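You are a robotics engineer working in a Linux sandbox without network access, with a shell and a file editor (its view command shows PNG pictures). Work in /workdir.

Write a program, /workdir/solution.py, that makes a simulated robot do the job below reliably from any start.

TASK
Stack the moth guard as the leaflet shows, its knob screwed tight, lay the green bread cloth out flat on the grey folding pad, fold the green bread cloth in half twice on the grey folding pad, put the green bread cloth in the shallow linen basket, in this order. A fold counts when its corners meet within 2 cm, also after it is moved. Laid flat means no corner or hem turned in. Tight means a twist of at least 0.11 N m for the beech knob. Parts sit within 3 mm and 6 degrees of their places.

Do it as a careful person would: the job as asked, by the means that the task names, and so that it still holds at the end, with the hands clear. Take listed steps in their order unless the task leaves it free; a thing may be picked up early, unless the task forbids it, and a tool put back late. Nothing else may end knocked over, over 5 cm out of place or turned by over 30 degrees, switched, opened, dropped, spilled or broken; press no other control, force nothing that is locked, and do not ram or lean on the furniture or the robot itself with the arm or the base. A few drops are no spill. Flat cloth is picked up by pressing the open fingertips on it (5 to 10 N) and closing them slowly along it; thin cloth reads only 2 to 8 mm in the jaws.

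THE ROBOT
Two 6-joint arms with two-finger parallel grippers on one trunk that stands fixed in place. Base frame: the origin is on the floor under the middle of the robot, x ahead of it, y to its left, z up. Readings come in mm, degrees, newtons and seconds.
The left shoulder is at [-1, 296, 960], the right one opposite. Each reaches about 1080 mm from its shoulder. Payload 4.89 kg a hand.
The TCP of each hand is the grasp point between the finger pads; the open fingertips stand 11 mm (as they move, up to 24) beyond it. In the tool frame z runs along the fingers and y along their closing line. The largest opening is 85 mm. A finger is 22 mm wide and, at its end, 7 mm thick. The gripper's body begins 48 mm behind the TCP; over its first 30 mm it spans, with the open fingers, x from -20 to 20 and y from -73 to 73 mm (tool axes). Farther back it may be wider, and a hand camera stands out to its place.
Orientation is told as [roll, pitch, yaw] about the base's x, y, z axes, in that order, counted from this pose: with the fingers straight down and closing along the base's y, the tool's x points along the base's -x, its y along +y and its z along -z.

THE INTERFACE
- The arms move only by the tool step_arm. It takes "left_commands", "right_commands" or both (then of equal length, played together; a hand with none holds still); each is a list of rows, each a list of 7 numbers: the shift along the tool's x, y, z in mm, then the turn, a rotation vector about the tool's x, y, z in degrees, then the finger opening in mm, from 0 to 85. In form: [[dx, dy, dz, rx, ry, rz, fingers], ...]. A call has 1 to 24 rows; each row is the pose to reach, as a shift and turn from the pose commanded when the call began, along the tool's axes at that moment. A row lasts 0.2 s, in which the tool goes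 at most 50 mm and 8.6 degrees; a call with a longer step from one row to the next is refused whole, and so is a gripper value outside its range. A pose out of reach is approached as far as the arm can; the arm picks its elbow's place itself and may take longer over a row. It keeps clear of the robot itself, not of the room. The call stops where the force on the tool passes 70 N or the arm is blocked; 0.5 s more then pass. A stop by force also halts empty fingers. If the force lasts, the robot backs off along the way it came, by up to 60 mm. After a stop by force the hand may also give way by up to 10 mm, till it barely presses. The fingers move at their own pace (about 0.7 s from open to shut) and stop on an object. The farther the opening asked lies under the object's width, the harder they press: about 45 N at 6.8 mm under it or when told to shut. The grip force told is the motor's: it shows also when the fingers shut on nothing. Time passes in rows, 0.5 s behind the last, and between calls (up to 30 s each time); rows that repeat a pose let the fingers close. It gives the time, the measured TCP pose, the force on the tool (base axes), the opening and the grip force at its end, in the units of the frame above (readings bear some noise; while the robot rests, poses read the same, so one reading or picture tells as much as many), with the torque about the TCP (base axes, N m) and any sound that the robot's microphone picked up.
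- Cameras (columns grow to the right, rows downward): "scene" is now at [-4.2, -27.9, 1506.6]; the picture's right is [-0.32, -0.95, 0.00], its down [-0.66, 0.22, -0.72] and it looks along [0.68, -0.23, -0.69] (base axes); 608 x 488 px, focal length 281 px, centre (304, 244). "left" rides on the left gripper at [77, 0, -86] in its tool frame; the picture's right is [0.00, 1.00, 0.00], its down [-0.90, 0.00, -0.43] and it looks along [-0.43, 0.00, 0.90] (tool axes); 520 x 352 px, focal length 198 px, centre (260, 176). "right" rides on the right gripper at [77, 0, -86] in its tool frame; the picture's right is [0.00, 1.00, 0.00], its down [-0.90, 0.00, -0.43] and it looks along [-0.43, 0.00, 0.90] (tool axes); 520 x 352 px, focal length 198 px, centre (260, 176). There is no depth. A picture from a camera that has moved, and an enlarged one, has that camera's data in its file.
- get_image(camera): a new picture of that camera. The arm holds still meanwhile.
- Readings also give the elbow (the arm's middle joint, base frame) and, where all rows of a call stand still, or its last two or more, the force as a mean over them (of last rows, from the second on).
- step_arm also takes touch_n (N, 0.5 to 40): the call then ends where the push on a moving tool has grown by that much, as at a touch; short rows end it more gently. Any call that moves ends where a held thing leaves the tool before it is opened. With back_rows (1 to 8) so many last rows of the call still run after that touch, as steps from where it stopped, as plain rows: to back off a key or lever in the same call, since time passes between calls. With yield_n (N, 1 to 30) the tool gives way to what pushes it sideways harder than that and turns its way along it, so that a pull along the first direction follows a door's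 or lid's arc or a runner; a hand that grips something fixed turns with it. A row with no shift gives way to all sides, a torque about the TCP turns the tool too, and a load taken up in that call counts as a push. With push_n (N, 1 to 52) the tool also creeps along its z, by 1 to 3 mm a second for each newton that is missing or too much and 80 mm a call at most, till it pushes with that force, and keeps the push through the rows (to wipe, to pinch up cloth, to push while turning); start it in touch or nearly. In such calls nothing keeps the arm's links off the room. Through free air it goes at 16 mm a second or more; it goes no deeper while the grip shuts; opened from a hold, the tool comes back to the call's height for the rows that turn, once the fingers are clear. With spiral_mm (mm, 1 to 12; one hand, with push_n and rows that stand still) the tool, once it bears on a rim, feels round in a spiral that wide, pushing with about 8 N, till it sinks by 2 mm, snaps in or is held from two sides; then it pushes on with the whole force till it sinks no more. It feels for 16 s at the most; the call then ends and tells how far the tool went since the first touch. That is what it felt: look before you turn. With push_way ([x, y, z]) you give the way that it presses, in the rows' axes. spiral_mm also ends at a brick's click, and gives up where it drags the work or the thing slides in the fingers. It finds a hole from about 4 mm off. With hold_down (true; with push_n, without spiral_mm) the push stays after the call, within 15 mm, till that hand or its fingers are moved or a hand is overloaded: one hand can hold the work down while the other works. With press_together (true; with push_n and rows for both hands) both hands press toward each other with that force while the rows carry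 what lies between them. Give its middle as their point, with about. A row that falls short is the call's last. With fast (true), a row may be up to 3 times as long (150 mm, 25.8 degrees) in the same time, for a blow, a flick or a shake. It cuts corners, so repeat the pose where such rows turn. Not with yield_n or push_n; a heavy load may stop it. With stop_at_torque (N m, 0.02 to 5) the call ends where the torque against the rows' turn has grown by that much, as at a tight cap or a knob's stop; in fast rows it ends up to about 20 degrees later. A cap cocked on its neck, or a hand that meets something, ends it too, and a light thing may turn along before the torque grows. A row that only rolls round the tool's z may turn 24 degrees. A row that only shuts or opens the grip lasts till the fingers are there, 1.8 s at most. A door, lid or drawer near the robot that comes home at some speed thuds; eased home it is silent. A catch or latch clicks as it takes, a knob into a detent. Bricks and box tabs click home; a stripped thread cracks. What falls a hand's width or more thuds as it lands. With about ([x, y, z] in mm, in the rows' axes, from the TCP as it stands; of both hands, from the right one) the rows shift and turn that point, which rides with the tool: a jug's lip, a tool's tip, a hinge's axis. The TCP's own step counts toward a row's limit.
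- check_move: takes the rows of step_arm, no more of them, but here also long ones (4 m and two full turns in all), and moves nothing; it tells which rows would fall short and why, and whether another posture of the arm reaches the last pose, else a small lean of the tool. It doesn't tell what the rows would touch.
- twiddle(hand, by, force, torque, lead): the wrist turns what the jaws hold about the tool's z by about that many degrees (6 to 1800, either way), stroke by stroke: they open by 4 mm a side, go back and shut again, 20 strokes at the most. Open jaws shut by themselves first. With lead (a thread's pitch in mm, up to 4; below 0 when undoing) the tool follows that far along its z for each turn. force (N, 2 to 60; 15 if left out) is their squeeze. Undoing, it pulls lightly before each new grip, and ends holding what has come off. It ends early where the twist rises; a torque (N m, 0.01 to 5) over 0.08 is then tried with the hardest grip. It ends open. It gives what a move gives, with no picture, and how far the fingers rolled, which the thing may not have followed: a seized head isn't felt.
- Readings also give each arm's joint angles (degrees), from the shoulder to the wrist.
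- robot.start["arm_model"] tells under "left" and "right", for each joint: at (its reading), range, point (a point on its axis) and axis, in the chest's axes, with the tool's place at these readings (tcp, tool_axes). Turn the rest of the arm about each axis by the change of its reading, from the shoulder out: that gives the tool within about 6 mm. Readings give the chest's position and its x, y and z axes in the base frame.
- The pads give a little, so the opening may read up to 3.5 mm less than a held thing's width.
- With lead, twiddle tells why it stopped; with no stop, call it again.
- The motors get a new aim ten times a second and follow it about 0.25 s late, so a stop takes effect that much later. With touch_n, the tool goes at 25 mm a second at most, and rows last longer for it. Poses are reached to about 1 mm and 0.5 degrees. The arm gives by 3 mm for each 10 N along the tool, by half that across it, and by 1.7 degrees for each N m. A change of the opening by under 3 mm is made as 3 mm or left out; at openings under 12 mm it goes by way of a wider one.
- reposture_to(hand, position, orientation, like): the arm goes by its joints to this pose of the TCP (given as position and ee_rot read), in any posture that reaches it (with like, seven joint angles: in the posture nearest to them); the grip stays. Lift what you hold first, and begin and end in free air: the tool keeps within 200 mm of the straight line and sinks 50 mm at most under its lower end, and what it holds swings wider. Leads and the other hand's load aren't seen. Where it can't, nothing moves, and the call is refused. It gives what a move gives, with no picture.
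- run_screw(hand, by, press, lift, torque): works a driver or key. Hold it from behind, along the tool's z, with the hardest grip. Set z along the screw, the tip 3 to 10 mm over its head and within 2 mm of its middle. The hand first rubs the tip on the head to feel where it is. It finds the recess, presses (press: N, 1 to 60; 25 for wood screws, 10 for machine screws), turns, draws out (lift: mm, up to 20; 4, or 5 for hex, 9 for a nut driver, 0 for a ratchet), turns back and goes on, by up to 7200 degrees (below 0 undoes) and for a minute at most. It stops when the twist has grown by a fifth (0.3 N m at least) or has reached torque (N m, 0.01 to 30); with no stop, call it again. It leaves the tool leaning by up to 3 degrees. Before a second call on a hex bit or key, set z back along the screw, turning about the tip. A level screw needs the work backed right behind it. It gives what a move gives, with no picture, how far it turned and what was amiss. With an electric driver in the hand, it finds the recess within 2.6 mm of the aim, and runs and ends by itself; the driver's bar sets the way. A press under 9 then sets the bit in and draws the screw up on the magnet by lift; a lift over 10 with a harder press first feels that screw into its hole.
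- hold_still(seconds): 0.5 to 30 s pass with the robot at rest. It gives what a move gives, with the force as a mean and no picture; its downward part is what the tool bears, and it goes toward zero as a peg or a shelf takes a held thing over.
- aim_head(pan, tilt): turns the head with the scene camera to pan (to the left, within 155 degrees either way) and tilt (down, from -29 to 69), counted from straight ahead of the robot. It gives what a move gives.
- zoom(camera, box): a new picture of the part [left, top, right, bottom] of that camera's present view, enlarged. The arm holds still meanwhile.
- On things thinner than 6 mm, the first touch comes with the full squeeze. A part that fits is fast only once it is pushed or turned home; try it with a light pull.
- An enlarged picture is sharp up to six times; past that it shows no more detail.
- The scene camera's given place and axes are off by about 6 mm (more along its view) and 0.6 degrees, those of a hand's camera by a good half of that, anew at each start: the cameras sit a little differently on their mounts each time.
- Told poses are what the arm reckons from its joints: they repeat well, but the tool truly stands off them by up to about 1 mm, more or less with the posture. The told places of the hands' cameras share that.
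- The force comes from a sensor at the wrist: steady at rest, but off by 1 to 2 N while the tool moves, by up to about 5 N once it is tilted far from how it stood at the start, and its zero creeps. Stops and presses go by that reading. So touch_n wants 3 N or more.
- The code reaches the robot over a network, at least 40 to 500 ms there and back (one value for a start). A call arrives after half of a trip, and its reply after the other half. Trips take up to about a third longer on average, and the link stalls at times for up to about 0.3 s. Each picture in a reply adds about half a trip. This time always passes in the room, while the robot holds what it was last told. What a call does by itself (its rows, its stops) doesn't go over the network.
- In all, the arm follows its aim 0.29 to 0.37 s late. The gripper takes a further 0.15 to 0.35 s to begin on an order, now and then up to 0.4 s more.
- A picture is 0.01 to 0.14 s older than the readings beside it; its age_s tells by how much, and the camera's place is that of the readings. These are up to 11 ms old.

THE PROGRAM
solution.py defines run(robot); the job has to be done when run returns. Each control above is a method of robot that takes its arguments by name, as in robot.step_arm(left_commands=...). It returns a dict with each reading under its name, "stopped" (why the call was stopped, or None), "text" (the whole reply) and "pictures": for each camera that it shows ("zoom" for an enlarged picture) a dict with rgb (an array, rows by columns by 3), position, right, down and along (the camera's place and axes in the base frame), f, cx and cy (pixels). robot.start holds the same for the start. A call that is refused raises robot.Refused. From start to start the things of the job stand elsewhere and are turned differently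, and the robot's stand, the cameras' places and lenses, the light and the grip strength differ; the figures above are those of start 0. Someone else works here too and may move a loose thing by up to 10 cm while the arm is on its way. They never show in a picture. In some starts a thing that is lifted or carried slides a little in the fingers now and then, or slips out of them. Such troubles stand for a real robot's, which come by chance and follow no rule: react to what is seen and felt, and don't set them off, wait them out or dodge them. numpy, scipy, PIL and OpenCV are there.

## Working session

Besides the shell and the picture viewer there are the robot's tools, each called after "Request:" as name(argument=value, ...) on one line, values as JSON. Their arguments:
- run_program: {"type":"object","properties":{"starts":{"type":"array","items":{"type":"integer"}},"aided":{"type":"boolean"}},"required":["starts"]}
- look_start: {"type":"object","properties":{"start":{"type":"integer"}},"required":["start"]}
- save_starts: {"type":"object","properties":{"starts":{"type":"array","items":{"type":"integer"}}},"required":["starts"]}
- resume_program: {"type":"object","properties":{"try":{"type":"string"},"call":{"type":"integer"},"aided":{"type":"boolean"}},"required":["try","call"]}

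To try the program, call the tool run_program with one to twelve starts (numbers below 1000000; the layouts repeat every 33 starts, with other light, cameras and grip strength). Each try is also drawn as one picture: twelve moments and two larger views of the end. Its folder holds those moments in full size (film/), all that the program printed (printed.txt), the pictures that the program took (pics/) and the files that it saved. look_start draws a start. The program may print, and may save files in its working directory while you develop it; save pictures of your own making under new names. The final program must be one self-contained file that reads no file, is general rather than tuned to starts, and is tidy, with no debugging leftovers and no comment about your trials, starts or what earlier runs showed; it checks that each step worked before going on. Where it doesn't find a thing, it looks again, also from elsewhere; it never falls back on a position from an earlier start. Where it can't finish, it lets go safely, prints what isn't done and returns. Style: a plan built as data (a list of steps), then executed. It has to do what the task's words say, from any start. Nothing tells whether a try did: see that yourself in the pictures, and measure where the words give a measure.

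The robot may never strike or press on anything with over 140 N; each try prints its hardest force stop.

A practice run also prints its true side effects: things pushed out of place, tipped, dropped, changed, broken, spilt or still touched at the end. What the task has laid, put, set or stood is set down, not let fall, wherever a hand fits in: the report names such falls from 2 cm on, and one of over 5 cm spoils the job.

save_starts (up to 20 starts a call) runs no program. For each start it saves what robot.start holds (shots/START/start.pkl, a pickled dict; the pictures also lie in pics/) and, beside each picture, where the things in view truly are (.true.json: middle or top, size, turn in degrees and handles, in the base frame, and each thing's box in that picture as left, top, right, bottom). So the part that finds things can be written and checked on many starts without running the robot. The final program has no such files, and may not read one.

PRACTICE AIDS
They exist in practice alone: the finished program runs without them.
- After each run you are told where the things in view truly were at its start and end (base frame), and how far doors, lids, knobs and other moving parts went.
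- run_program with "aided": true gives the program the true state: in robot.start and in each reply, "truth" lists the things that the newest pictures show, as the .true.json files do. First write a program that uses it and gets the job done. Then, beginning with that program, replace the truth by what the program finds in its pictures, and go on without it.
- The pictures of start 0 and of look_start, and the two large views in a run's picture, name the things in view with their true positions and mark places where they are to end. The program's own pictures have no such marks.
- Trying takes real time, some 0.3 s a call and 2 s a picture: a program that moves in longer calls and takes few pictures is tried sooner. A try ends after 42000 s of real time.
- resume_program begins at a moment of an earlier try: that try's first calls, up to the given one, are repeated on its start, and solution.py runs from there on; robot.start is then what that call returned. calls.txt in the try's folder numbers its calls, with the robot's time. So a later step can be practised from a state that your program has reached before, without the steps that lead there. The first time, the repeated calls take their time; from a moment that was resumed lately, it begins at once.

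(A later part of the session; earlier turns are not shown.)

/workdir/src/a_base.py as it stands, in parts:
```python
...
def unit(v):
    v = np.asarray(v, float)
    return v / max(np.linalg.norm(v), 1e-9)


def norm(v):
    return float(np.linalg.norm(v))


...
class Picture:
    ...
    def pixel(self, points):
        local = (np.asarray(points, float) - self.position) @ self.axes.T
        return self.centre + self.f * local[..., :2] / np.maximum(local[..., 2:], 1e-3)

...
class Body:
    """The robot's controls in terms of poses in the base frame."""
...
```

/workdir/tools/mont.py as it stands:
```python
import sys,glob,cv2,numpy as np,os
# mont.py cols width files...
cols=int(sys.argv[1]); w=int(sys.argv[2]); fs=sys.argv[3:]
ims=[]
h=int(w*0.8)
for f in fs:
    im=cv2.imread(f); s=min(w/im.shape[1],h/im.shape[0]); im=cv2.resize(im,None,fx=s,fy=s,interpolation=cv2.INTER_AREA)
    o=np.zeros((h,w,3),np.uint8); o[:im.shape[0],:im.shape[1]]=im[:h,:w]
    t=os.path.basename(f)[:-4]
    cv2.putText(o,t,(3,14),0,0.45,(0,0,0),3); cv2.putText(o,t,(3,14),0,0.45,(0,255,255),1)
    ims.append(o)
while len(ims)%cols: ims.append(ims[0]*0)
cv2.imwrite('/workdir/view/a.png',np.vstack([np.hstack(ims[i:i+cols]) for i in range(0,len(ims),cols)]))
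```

```bash
cd /workdir; ls runs/008_start10 | tr '\n' ' ' | cut -c1-400; echo; cut -c1-150 runs/008_start10/log.txt; python3 tools/mont.py 4 400 runs/008_start{3,13,28}/p*_rz.png  runs/008_start10/p*_rz.png
```

```text
calls.jsonl calls.txt film film.png log.txt p005_sz.json p005_sz.png p006_l.json p006_l.png p010_rz.json p010_rz.png p015_sz.json p015_sz.png p016_l.json p016_l.png p019_sz.json p019_sz.png p023_rz.json p023_rz.png p028_sz.json p028_sz.png p029_l.json p029_l.png p032_sz.json p032_sz.png p036_rz.json p036_rz.png p045_sz.json p045_sz.png p047_sz.json p047_sz.png p049_sz.json p049_sz.png p051_sz.json

[   0|0|0s]  open 0.28 top 810.00 [[876,-267,763],[817,-376,736],[681,-373,736],[774,-156,737]] sides [126,136,236,152]
[  39|3|10s] heap r p [761.5,-305.4,771.1] F [0.8,-0.2,2.1] w 5.90 gf 6.10 []
[  65|5|14s] hang open 0.17 top 1286.00 [[805,-216,1100],[809,-284,1117],[754,-289,1038],[785,-186,1118]] sides [70,96,134,40]
[  65|5|14s]  r p [756.3,-230.9,1255.8] F [0.4,0,0.2] w 4.70 gf 23.90 ['2.89 times; it has an f, cx and cy of its own']
[ 124|10|25s] laid open 0.25 top 817.00 [[824,-183,736],[826,-263,736],[725,-201,738],[834,-167,740]] sides [80,118,114,19]
[ 134|12|30s] touch r p [753.4,-222.2,760.2] F [0.1,-0.3,1.4] w 45.00 gf 0.60 []
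[ 149|13|33s] pinch lean 0 r p [753.8,-222.4,762.3] F [1.3,-0.6,5.8] w 4.30 gf 23.40 []
[ 168|15|37s] hang open 0.10 top 1257.00 [[792,-240,979],[774,-227,957],[733,-207,1226],[768,-211,1142]] sides [31,272,91,167]
[ 168|15|37s]  r p [758.5,-229.2,1251.6] F [-0.3,-0.4,0] w 4.00 gf 23.90 ['2.89 times; it has an f, cx and cy of its own']
[ 172|16|37s] turn 55.92 17.62
[ 194|19|42s] hang open 0.10 top 1257.00 [[785,-206,978],[763,-212,957],[727,-238,1225],[749,-210,1142]] sides [31,271,90,167]
[ 233|23|51s] laid open 0.22 top 793.00 [[749,-201,738],[703,-257,736],[834,-375,763],[816,-297,754]] sides [72,178,80,118]
[ 244|25|57s] touch r p [736.7,-270,758.8] F [1,0,1.9] w 44.30 gf 0.10 []
[ 258|26|60s] pinch lean 0 r p [736.2,-269.7,761.3] F [1.2,-0.5,7] w 10.80 gf 21.50 []
[ 275|28|63s] hang open 0.13 top 1258.00 [[736,-209,919],[720,-233,1249],[841,-219,955],[689,-233,800]] sides [331,318,217,130]
[ 275|28|63s]  r p [759.3,-233.6,1252.6] F [0.4,-0.5,-0.3] w 10.50 gf 20.30 ['2.89 times; it has an f, cx and cy of its own']
[ 277|29|63s] turn -115.51 -138.01
[ 301|32|72s] hang open 0.14 top 1260.00 [[809,-232,918],[787,-203,1260],[706,-309,954],[780,-159,797]] sides [343,333,229,144]
[ 333|36|81s] laid open 0.40 top 785.00 [[852,-322,744],[1030,-470,761],[727,-406,744],[773,-212,742]] sides [232,310,199,135]
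[ 333|36|81s] side 167.85 199.39
[ 343|38|89s] touch r p [757.8,-387.4,758.8] F [-0.3,-0.1,1.6] w 44.30 gf 0.10 []
[ 354|39|92s] pinch lean 0 r p [757.9,-387,760.9] F [0,1.6,6.6] w 3.70 gf 24.30 []
[ 376|41|98s] touch l p [786.4,-236.9,763.5] F [-0.5,0.6,-0.2] w 45.00 gf 0.10 []
[ 408|42|104s] pinch lean 21 l p [786,-237.3,763.3] F [-1.7,-0.1,6.2] w 6.50 gf 3.30 []
[ 428|44|108s] STOP step_arm stopped in row 5 (left hand): the held thing left the tool; the commanded pose is now the measured one
[ 430|45|108s] two open 0.15 top 1135.00 [[768,-278,741],[816,-419,849],[768,-426,1127],[745,-413,842]] sides [183,282,286,170]
[ 440|46|111s] stretch l p [726.5,-139.7,1136.1] F [-0.4,0.4,-0.1] w 0.00 gf 17.50 []
[ 440|46|111s] stretch r p [793.8,-436.8,1137] F [0.3,0.6,0.1] w 3.70 gf 23.70 []
[ 440|46|111s] half 146.00
[ 442|47|111s] two open 0.13 top 1136.00 [[847,-358,737],[835,-479,854],[776,-461,1127],[761,-441,842]] sides [168,279,286,159]
[ 454|49|115s] far open 0.11 top 1088.00 [[926,-333,736],[1057,-422,820],[971,-428,1067],[983,-399,811]] sides [179,261,257,115]
[ 475|51|120s] down open 0.26 top 805.00 [[899,-348,736],[1005,-455,749],[707,-482,771],[950,-441,737]] sides [151,300,248,106]
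[ 488|56|130s] flat open 0.27 top 802.00 [[899,-348,736],[1005,-456,750],[701,-485,743],[949,-443,738]] sides [151,305,251,107]
```

View /workdir/view/a.png

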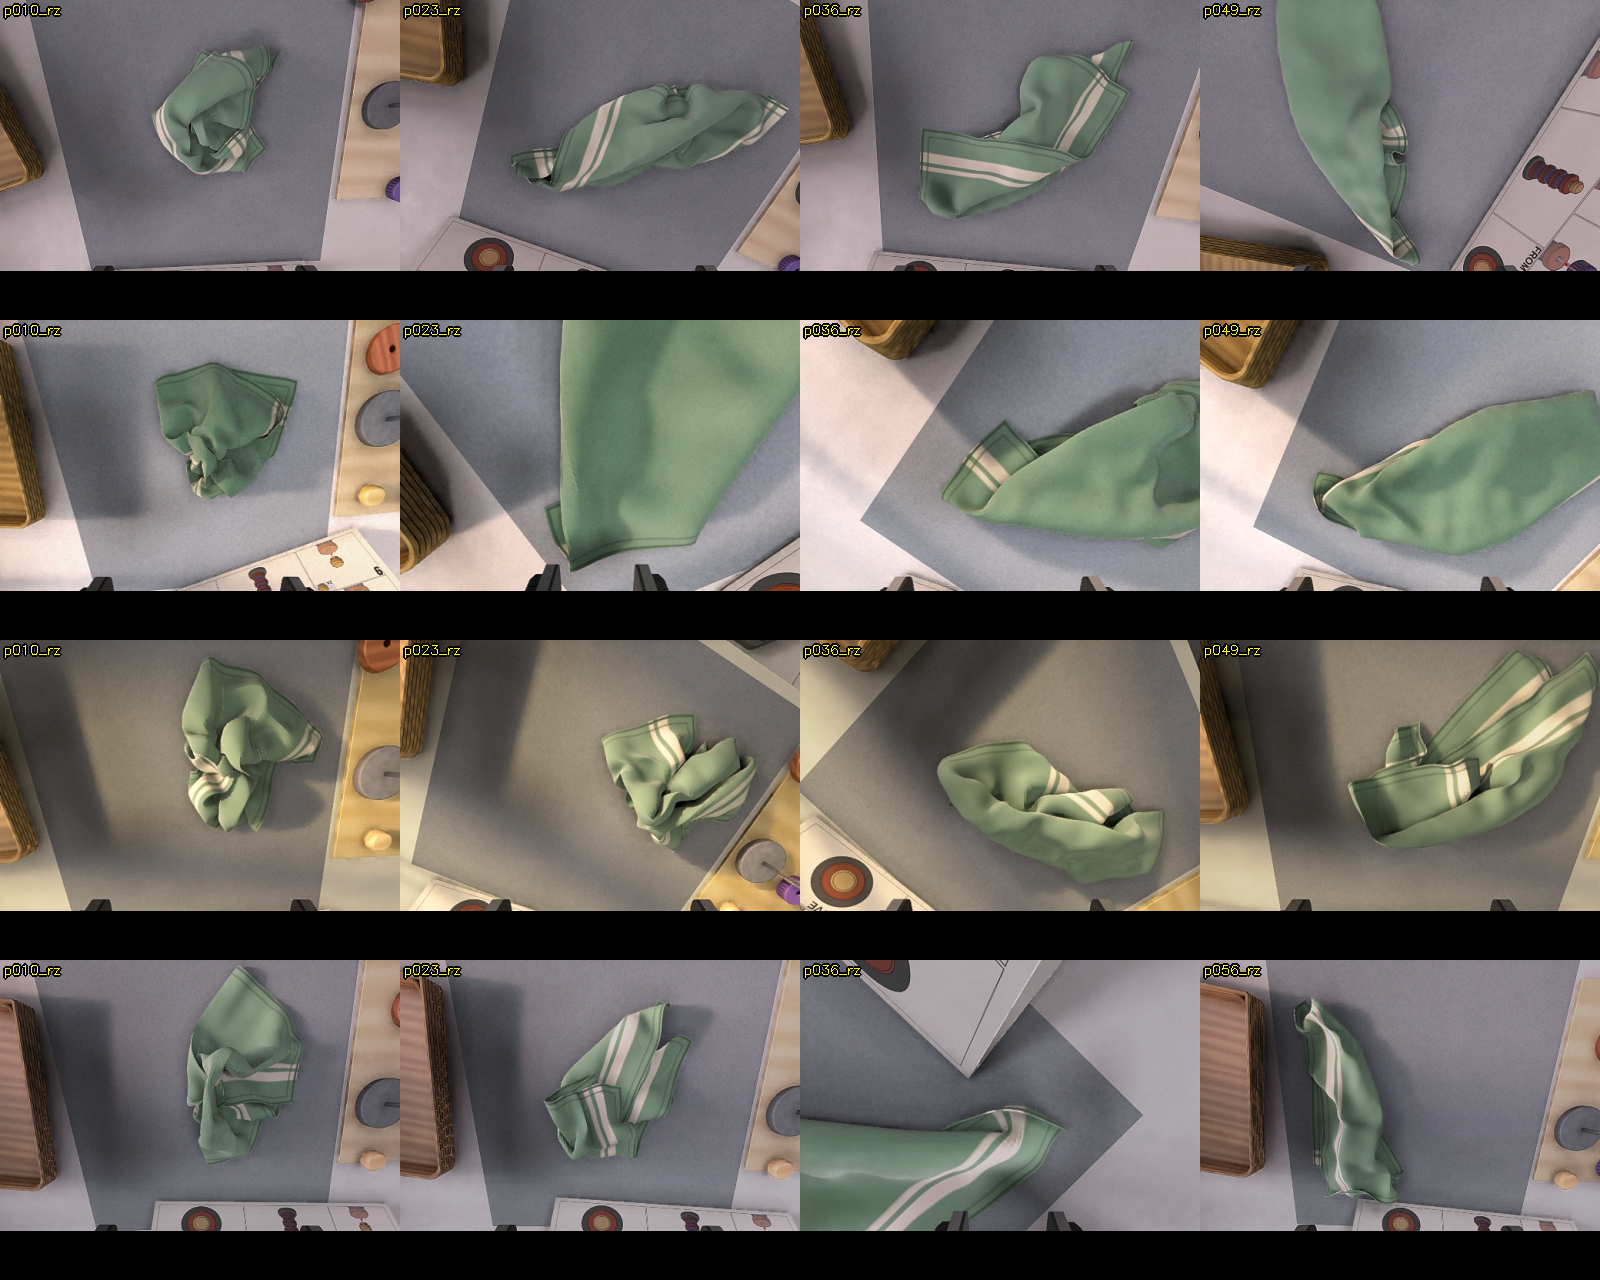

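```bash
cd /workdir; for s in 3 13 28; do echo == $s; grep -E "STOP|pinch|heap|hang" runs/008_start$s/log.txt | sed 's/F \[[^]]*\]//; s/; the commanded.*//; s/open [0-9.]* top [0-9.]*//' | cut -c1-125; done; python3 tools/mont.py 4 400 runs/008_start10/p0{28_sz,29_l,32_sz,45_sz}.png runs/008_start13/p0{15_sz,16_l,19_sz,28_sz,29_l,32_sz}.png runs/008_start3/p0{41_sz,45_sz}.png
```

```text
== 3
[  31|3|9s] heap r p [842.1,-199.5,777.6]  w 6.50 gf 22.10 []
[  53|5|12s] hang  [[671,-134,1009],[798,-103,1074],[669,-154,1145],[743,-143,1200]] sides [145,155,92,204]
[ 113|13|28s] pinch lean 0 r p [717.7,-122.3,768.9]  w 3.10 gf 40.90 []
[ 130|15|31s] hang  [[709,-108,1228],[771,-119,909],[775,-208,832],[745,-127,1064]] sides [325,117,247,168]
[ 157|19|38s] hang  [[731,-174,1226],[698,-108,909],[753,-54,833],[717,-125,1060]] sides [325,108,240,173]
[ 210|26|55s] pinch lean 0 r p [717.2,-113.7,765.8]  w 1.90 gf 40.70 []
[ 226|28|59s] hang  [[794,-147,852],[811,-114,917],[690,-74,1173],[726,-114,1028]] sides [74,285,154,191]
[ 244|32|63s] hang  [[777,-78,850],[742,-56,916],[674,-175,1173],[726,-139,1026]] sides [77,291,160,193]
[ 284|39|78s] pinch lean 0 r p [712.9,-123.3,767.2]  w 2.40 gf 40.40 []
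[ 298|41|81s] hang  [[709,-120,1224],[737,-91,919],[690,-157,774],[786,-77,925]] sides [307,166,196,311]
[ 322|45|88s] hang  [[757,-106,1224],[759,-131,917],[702,-90,771],[782,-168,923]] sides [308,162,188,308]
[ 369|52|106s] pinch lean 0 r p [707.5,-107.4,766.9]  w 2.40 gf 40.60 []
== 13
[  28|3|10s] heap r p [874.6,-310.3,777.4]  w 7.60 gf 26.50 []
[  52|5|13s] hang  [[785,-240,1043],[827,-292,1123],[780,-298,1094],[762,-189,1184]] sides [104,55,142,151]
[ 115|13|29s] pinch lean 0 r p [752.6,-212.7,764.5]  w 1.50 gf 34.70 []
[ 128|15|32s] hang  [[792,-271,880],[813,-222,779],[724,-277,958],[773,-236,1185]] sides [114,207,235,307]
[ 142|19|36s] hang  [[801,-268,878],[800,-219,777],[735,-287,958],[766,-230,1186]] sides [112,203,237,312]
[ 185|26|52s] pinch lean 0 r p [735.5,-246.9,767]  w 4.30 gf 21.90 []
[ 199|28|55s] hang  [[740,-224,998],[741,-210,1146],[776,-259,893],[834,-303,826]] sides [148,260,98,211]
[ 222|32|60s] hang  [[753,-299,995],[721,-299,1154],[765,-240,896],[751,-168,829]] sides [162,268,99,211]
[ 285|39|80s] pinch lean 0 r p [772.2,-247.1,764.5]  w 3.20 gf 7.40 []
[ 298|41|83s] hang  [[742,-211,963],[803,-315,844],[760,-273,954],[780,-211,1205]] sides [169,125,259,244]
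[ 319|45|89s] hang  [[737,-293,958],[764,-192,839],[777,-266,954],[734,-288,1212]] sides [158,137,262,254]
[ 365|52|105s] pinch lean 0 r p [764.9,-259.9,765]  w 2.00 gf 34.80 []
== 28
[  23|3|8s] heap r p [893.6,-160.2,790.7]  w 6.80 gf 37.20 []
[  51|5|11s] hang  [[907,-83,1139],[873,-157,1044],[787,-121,1011],[820,-40,1050]] sides [125,98,95,131]
[ 138|13|28s] pinch lean 0 r p [759.9,-97.2,778.6]  w 4.40 gf 25.40 []
[ 162|15|32s] hang  [[772,-102,1005],[845,-163,1054],[797,-144,1019],[779,-61,1059]] sides [107,62,93,68]
[ 198|19|38s] hang  [[791,-102,1004],[799,-3,1044],[804,-59,1004],[728,-96,1059]] sides [107,69,100,83]
[ 283|26|58s] pinch lean 0 r p [758.2,-82.3,777.4]  w 5.50 gf 5.30 []
[ 302|28|61s] hang  [[755,-109,1164],[755,-74,1027],[775,-107,874],[750,-147,937]] sides [141,157,78,230]
[ 335|32|67s] hang  [[785,-104,1164],[755,-118,1024],[786,-86,871],[822,-101,934]] sides [143,159,74,232]
[ 403|39|87s] pinch lean 0 r p [756.9,-74.2,777.4]  w 2.00 gf 43.10 []
[ 417|41|90s] hang  [[817,-87,853],[783,-130,872],[763,-49,1019],[780,-65,1015]] sides [58,169,23,167]
[ 439|45|95s] hang  [[796,-54,851],[800,-107,870],[729,-71,1018],[752,-68,1014]] sides [56,168,23,169]
[ 497|52|116s] pinch lean 0 r p [745.6,-60.6,775.9]  w 2.90 gf 5.80 []
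```

View /workdir/view/a.png

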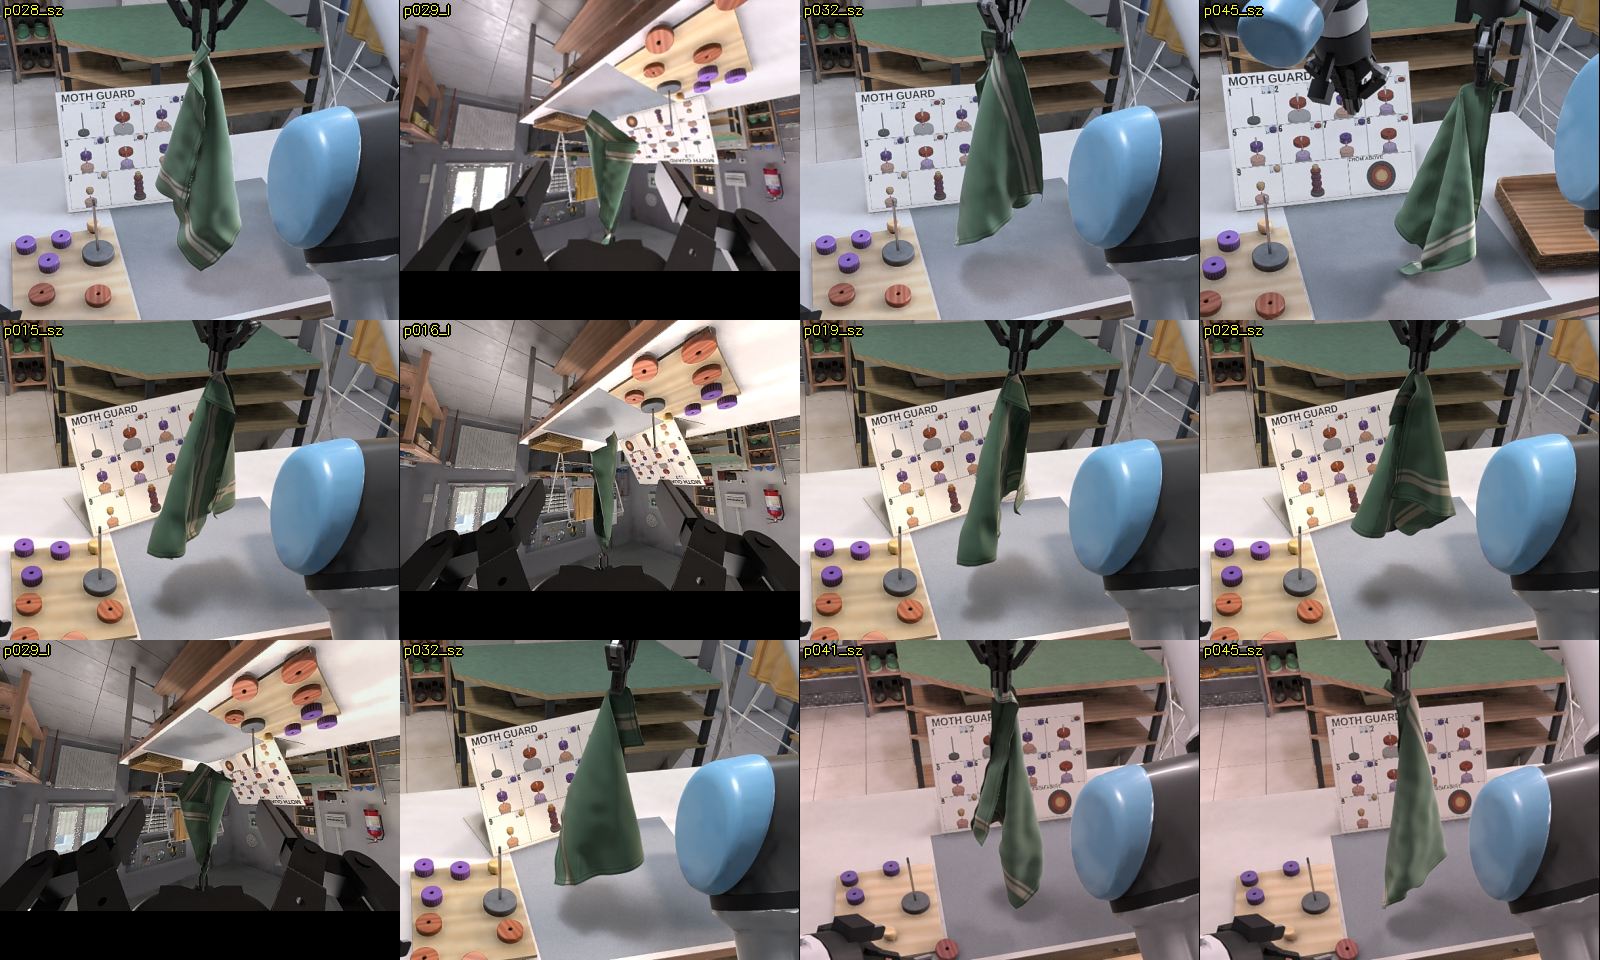

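```bash
cd /workdir; cat > tools/calls.py <<'E'
import sys,json
d=sys.argv[1]; lo=int(sys.argv[2]) if len(sys.argv)>2 else 0; hi=int(sys.argv[3]) if len(sys.argv)>3 else 9999
for l in open(d+'/calls.jsonl'):
    r=json.loads(l)
    if not lo<=r['n']<=hi: continue
    ex={k[:110]:str(v)[:160] for k,v in r.items() if not k.startswith(('left_','right_','chest','head','time_s','left joints','right joints','taken','truth','opt','name','stopped')) and k!='n' and 'times;' not in k}
    if len(sys.argv)<=2 and not ex: continue
    print(r['n'],r['name'],r.get('time_s'),r['opt'] if r['name']!='zoom' else '',ex or '',r.get('stopped') or '',*[f"{h[0]}:{r[h+'_position']} {r[h+'_ee_rot']} F{r[h+'_wrist_force']} w{r[h+'_grip_width']} g{r[h+'_grip_force']}".replace(', ',',') for h in('left','right') if h+'_position' in r and len(sys.argv)>2 and (len(sys.argv)<5 or sys.argv[4]==h[0])])
E
python3 tools/calls.py runs/008_start13;  python3 tools/calls.py runs/008_start13 20 22 r; python3 tools/calls.py runs/008_start13 37 48 r
```

```text
9 step_arm 22.0 {} {'right hand out of reach, approached as far as the arm can': 'row 7 (row 7: joint 3 at its end (1 is at the shoulder); short by 8.0 mm and 0.0 degrees)'} 
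20 step_arm 42.0 {} {'right hand out of reach, approached as far as the arm can': 'row 22 (row 22: joint 3 at its end (1 is at the shoulder); short by 21.0 mm and 0.0 degrees)'} 
22 step_arm 44.5 {} {'right hand out of reach, approached as far as the arm can': 'row 1 (row 1: joint 3 at its end (1 is at the shoulder); short by 23.0 mm and 0.0 degrees)'} 
35 step_arm 68.6 {} {'right hand out of reach, approached as far as the arm can': 'row 4 (row 4: joint 3 at its end (1 is at the shoulder); short by 11.0 mm and 3.0 degrees)'} 
48 step_arm 97.6 {} {'right hand out of reach, approached as far as the arm can': 'row 7 (row 7: joint 3 at its end (1 is at the shoulder); short by 29.0 mm and 8.0 degrees)'} 
20 step_arm 42.0 {} {'right hand out of reach, approached as far as the arm can': 'row 22 (row 22: joint 3 at its end (1 is at the shoulder); short by 21.0 mm and 0.0 degrees)'}  r:[978.6,-476.6,820.5] [0.0,0.0,-24.0] F[-0.2,-0.9,-0.6] w1.5 g34.5
21 step_arm 43.5 {}   r:[979.5,-476.7,820.7] [0.1,-0.2,-24.0] F[-0.7,-0.5,-0.2] w40.5 g0.2
22 step_arm 44.5 {} {'right hand out of reach, approached as far as the arm can': 'row 1 (row 1: joint 3 at its end (1 is at the shoulder); short by 23.0 mm and 0.0 degrees)'}  r:[977.3,-476.6,843.4] [0.1,-0.4,-24.0] F[-0.2,-0.1,0.9] w40.5 g0.1
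37 step_arm 72.7 {}   r:[772.2,-247.1,774.5] [0.0,0.1,-56.4] F[-0.5,-0.8,0.2] w44.8 g0.2
38 step_arm 74.3 {'touch_n': 4}  stopped in row 4 (right hand): the force on the tool changed by as much as was asked; the commanded pose now lies on the row's line, as far along as the tool got r:[771.9,-247.4,762.8] [-0.3,0.1,-56.4] F[0.7,0.3,1.5] w44.0 g0.5
39 step_arm 80.1 {'push_n': 6, 'push_way': [-0.001745328365898309, 0.005235955856592643, 0.9999847691815927]}   r:[772.2,-247.1,764.5] [0.1,-0.1,-56.3] F[-2.1,-0.7,5.7] w3.2 g7.4
40 step_arm 83.1 {}   r:[766.1,-252.4,1256.2] [0.2,-0.2,-56.3] F[0.1,0.2,-0.7] w2.8 g6.3
41 zoom None   
42 get_image None {'camera': 'left'}  
43 step_arm 86.1 {}   r:[766.9,-252.9,1254.9] [0.1,0.0,-0.2] F[-0.3,0.0,-0.2] w2.4 g6.5
44 step_arm 88.7 {}   r:[766.8,-252.9,1255.0] [0.1,0.0,67.5] F[-1.3,0.5,-0.5] w2.4 g4.8
45 zoom None   
46 step_arm 93.8 {}   r:[962.3,-450.7,785.7] [0.2,0.0,67.5] F[-0.3,-0.8,-0.2] w2.4 g4.5
47 step_arm 95.4 {}   r:[962.4,-450.8,784.7] [0.2,0.0,67.4] F[-0.3,-0.3,-0.3] w40.5 g0.1
48 step_arm 97.6 {} {'right hand out of reach, approached as far as the arm can': 'row 7 (row 7: joint 3 at its end (1 is at the shoulder); short by 29.0 mm and 8.0 degrees)'}  r:[934.9,-396.1,971.7] [0.7,2.4,37.4] F[-0.6,0.2,-0.4] w85.3 g0.1
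```

```bash
cd /workdir
cat > tools/lib.py <<'E'
import json,glob,os,sys,pickle
import numpy as np, cv2
def load(*parts):
    g={}
    for p in parts: exec(compile(open('/workdir/src/'+p).read(),p,'exec'),g)
    return g
def pic(g,f):
    m=json.load(open(f[:-4]+'.json')); m['rgb']=cv2.imread(f)[...,::-1]
    p=g['Picture'](m); p.meta=m
    return p
def tile(ims,cols,out='/workdir/view/a.png',scale=1):
    ims=[i if i.ndim==3 else np.dstack([i]*3) for i in ims]
    h=max(i.shape[0] for i in ims); w=max(i.shape[1] for i in ims)
    ims=[np.pad(i,((0,h-i.shape[0]),(0,w-i.shape[1]),(0,0))) for i in ims]
    while len(ims)%cols: ims.append(ims[0]*0)
    im=np.vstack([np.hstack(ims[i:i+cols]) for i in range(0,len(ims),cols)]).astype(np.uint8)
    if scale!=1: im=cv2.resize(im,None,fx=scale,fy=scale,interpolation=cv2.INTER_AREA)
    cv2.imwrite(out,im[...,::-1])
def label(im,t,y=14):
    cv2.putText(im,t,(3,y),0,0.45,(0,0,0),3); cv2.putText(im,t,(3,y),0,0.45,(255,255,0),1); return im
def things(s):
    T={}
    for c in ['scene','left','right']:
        for x in json.load(open(f'/workdir/shots/{s%33}/pics/000_{c}.true.json'))['things']:
            T[(x['name'],tuple(x.get('centre',x.get('top'))))]=x
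    o={}
    for k,x in T.items(): o.setdefault(k[0],[]).append(x)
    return o
E
python3 - <<'E'
import sys; sys.path.insert(0,'tools')
from lib import *
g=load('a_base.py')
ims=[]
for f,z in(('runs/008_start3/p036_rz.png',740),('runs/008_start13/p036_rz.png',739),('runs/008_start10/p023_rz.png',736)):
    p=pic(g,f); c=[t for t in p.meta['truth'] if 'cloth' in t['name']][0]
    ctr=np.array(c['centre']) if '13' not in f else np.array([920,-400,0])
    s=np.arange(-130,130,0.5)
    X=np.stack([*np.meshgrid(ctr[0]-s,ctr[1]-s,indexing='ij'),np.full((len(s),)*2,z)],-1)
    uv=p.pixel(X).astype(np.float32); im=cv2.remap(p.rgb,uv[...,0],uv[...,1],cv2.INTER_CUBIC)
    for k in c['own_corners']: cv2.circle(im,(int((ctr[1]-k[1]+130)*2),int((ctr[0]-k[0]+130)*2)),3,(255,0,0),1)
    for i in range(0,101,10): cv2.line(im,(10+2*i,505),(10+2*i,515),(255,255,0),1)
    ims.append(im)
tile(ims,3)
E
```

```text
(no output)
```

View /workdir/view/a.png

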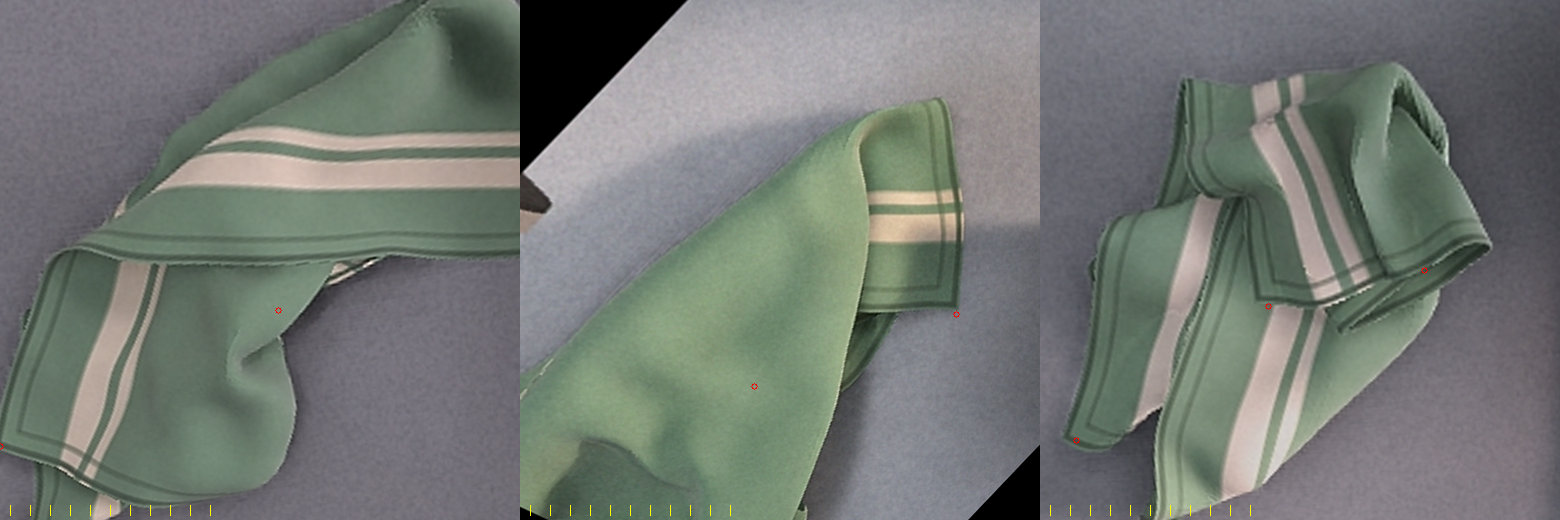

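```bash
cd /workdir; cat > src/d_outline.py <<'E'


# ---------------------------------------------------------------- seeing the cloth

def log_colours(rgb, blur=0.7):
    """Brightness, green over red and green over blue, all as logarithms."""
    logs = np.log(cv2.GaussianBlur(rgb.astype(np.float32), (0, 0), blur) + 6)
    return logs.mean(-1), logs[..., 1] - logs[..., 0], logs[..., 1] - logs[..., 2]


def disc(radius):
    return cv2.getStructuringElement(cv2.MORPH_ELLIPSE, (2 * int(radius) + 1,) * 2)


def opened(mask, radius):
    return cv2.morphologyEx(mask.astype(np.uint8), cv2.MORPH_OPEN, disc(radius)) > 0


def closed(mask, radius):
    return cv2.morphologyEx(mask.astype(np.uint8), cv2.MORPH_CLOSE, disc(radius)) > 0


def largest(mask):
    labels, count = ndimage.label(mask)
    return labels == 1 + np.argmax(np.bincount(labels.ravel())[1:]) if count else mask


def sample(image, pixels):
    return ndimage.map_coordinates(image, [pixels[..., 1], pixels[..., 0]], order=1, mode="nearest")


def left_of(v):
    return np.stack([-v[..., 1], v[..., 0]], -1)


class Plan:
    """A picture redrawn on a level plane at 1 mm a cell; columns run along x, rows along y."""

    def __init__(self, picture, centre, half):
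        self.origin = np.array(centre[:2], float) - half
        steps = np.arange(2 * half + 1.0)
        self.xy = np.stack(np.meshgrid(steps, steps), -1) + self.origin
        pixels = picture.pixel(np.dstack([self.xy, np.full(self.xy.shape[:2], centre[2])])).astype(np.float32)
        self.rgb = cv2.remap(picture.rgb, pixels[..., 0], pixels[..., 1], cv2.INTER_CUBIC,
                             borderMode=cv2.BORDER_REPLICATE)
        self.seen = np.all((pixels > 0) & (pixels < picture.size - 1), -1)


class Corner:
    """A true corner of the cloth with the hems that leave it, anticlockwise (+1) and clockwise (-1)."""

    def __init__(self, tip, hems):
        self.tip, self.hems = tip, hems
        self.way = {s: unit(h[min(len(h) - 1, 22)] - tip) for s, h in hems.items()}
        self.inward = unit(self.way[1] + self.way[-1])
        self.length = {s: 2.0 * (len(h) - 1) for s, h in hems.items()}


class Outline:
    """The cloth from above: its rim every 2 mm, which parts of that are hem, and its true corners."""

    def __init__(self, picture, centre):
        plan = self.plan = Plan(picture, centre, 340)
        light, over_red, over_blue = log_colours(plan.rgb)
        green = over_red + 0.45 * over_blue
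        middle = plan.seen & (np.abs(plan.xy - centre[:2]).max(-1) < 215)
        plain = np.percentile(green[middle], 20)
        tinted = green[middle & (green > plain + 0.14)]
        full = np.median(tinted) if tinted.size > 500 else plain + 0.3
        self.green = (green - plain) / (full - plain)
        self.light = light
        dyed = opened((self.green > 0.45) & plan.seen, 1)
        dyed = ndimage.binary_propagation(opened(self.green > 0.7, 4) & plan.seen, mask=closed(dyed, 9)) & dyed
        self.mask = ndimage.binary_fill_holes(largest(closed(dyed, 13)))
        self.area = float(self.mask.sum())
        self.corners = []
        if self.area < 3000:
            return
        self.whole = not (ndimage.binary_dilation(self.mask, iterations=3) & ~plan.seen).any()
        self.middle = plan.xy[self.mask].mean(0)
        self.stripes = self.mask & opened(self.green < 0.4, 2)
        self.rim = self._trace()
        self.hem = self._hem_contrast()
        self.corners = self._find_corners()

    def _trace(self):
        found, _ = cv2.findContours(self.mask.astype(np.uint8), cv2.RETR_EXTERNAL, cv2.CHAIN_APPROX_NONE)
        rim = found[0][:, 0].astype(float)
        if cv2.contourArea(found[0], True) < 0:
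            rim = rim[::-1]
        rim = ndimage.gaussian_filter1d(rim, 1.5, axis=0, mode="wrap")
        loop = np.vstack([rim, rim[:1]])
        run = np.r_[0, np.cumsum(np.linalg.norm(np.diff(loop, axis=0), axis=1))]
        marks = np.linspace(0, run[-1], int(run[-1] / 2), endpoint=False)
        return np.stack([np.interp(marks, run, loop[:, k]) for k in (0, 1)], -1) + self.plan.origin

    def _hem_contrast(self):
        """How plainly the stitched line of a hem runs beside each point of the rim."""
        smooth = ndimage.gaussian_filter1d(self.rim, 2.0, axis=0, mode="wrap")
        ahead = np.roll(smooth, -2, 0) - np.roll(smooth, 2, 0)
        inward = left_of(ahead) / np.maximum(np.linalg.norm(ahead, axis=1, keepdims=True), 1e-6)
        depths = np.arange(2.0, 18.1, 0.5)
        strip = sample(self.light, smooth[:, None] + inward[:, None] * depths[:, None] - self.plan.origin)
        line = np.minimum(strip[:, :-14], strip[:, 14:]) - strip[:, 7:-7]
        line = ndimage.median_filter(ndimage.maximum_filter1d(line, 3, axis=1), (9, 1), mode="wrap")
        return line.max(1)

    def _find_corners(self):
        rim, count = self.rim, len(self.rim)
        ahead, behind = np.roll(rim, -12, 0) - np.roll(rim, -2, 0), np.roll(rim, 2, 0) - np.roll(rim, 12, 0)
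        bend = np.degrees(np.arctan2((left_of(behind) * ahead).sum(1), (behind * ahead).sum(1)))
        jut = np.linalg.norm(rim - (np.roll(rim, 6, 0) + np.roll(rim, -6, 0)) / 2, axis=1) * np.sign(bend)
        peaks = np.flatnonzero((jut == ndimage.maximum_filter1d(jut, 15, mode="wrap")) & (bend > 58) & (bend < 122))
        kinks = (np.abs(bend) > 33) & (np.abs(jut) == ndimage.maximum_filter1d(np.abs(jut), 9, mode="wrap"))
        hemmed = self.hem > 0.035
        lost = ~ndimage.minimum_filter1d(ndimage.maximum_filter1d(hemmed, 13, mode="wrap"), 13, mode="wrap")
        corners = []
        for peak in peaks:
            hems = {}
            for sense in (1, -1):
                order = (peak + sense * np.arange(min(count - 1, 190))) % count
                stops = np.flatnonzero((kinks | lost)[order[8:]])
                end = 8 + stops[0] if len(stops) else len(order) - 1
                near = np.flatnonzero(kinks[order[end:end + 8]])
                end += near[0] if len(near) else 0
                if end >= 16 and hemmed[order[7:16]].mean() > 0.6:
                    hems[sense] = rim[order[:end + 1]]
            if len(hems) == 2:
                corner = Corner(rim[peak], hems)
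                spot = np.linalg.norm(self.plan.xy - corner.tip - 52 * corner.inward, axis=-1) < 36
                if self.stripes[spot].mean() > 0.06:
                    corners.append(corner)
        return corners
E
cat > tools/showout.py <<'E'
import sys; sys.path.insert(0,'/workdir/tools')
from lib import *
import re,time
g=load('a_base.py','d_outline.py')
def padof(s):
    T=things(s); f=T['moth guard foot'][0]; z0=f['foot_top_z'][0]-8.5
    if 'grey folding pad' in T: return np.array(T['grey folding pad'][0]['top'])
    c=T['green bread cloth'][0]['centre']; return np.array([c[0],c[1],z0])
def draw(f):
    s=int(re.search(r'start(\d+)',f).group(1)); p=pic(g,f); ctr=padof(s)
    o=g['Outline'](p,ctr+[0,0,2]); im=o.plan.rgb.copy(); im[~o.plan.seen]//=3
    P=lambda q:tuple(int(round(v)) for v in np.array(q[:2])-o.plan.origin)
    if o.area>=3000:
        for q,h in zip(o.rim,o.hem): cv2.circle(im,P(q),1,(255,255,0) if h>0.035 else (0,0,255),-1)
        for c in o.corners:
            cv2.circle(im,P(c.tip),8,(255,0,255),2)
            for s_,h in c.hems.items(): cv2.circle(im,P(h[-1]),4,(0,255,255),-1)
    for t in p.meta.get('truth') or []:
        for k in t.get('own_corners',[]): cv2.drawMarker(im,P(k),(255,0,0),0,9,2)
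    im=np.ascontiguousarray(im.transpose(1,0,2)[::-1,::-1][70:-70,70:-70])
    return label(im,f"{s} {os.path.basename(f)[:4]} {o.area/330**2:.2f}",20)
if __name__=='__main__':
    cols=int(sys.argv[1]); tile([draw(f) for f in sys.argv[2:]],cols,scale=min(1,1600/541/cols))
E
time python3 tools/showout.py 4 runs/008_start{3,28}/p0{10,23,36}_rz.png runs/008_start28/p049_rz.png runs/008_start13/p0{10,36}_rz.png runs/008_start10/p0{10,23,56}_rz.png
```

```text
real	0m1.911s
user	0m2.016s
sys	0m0.147s
```

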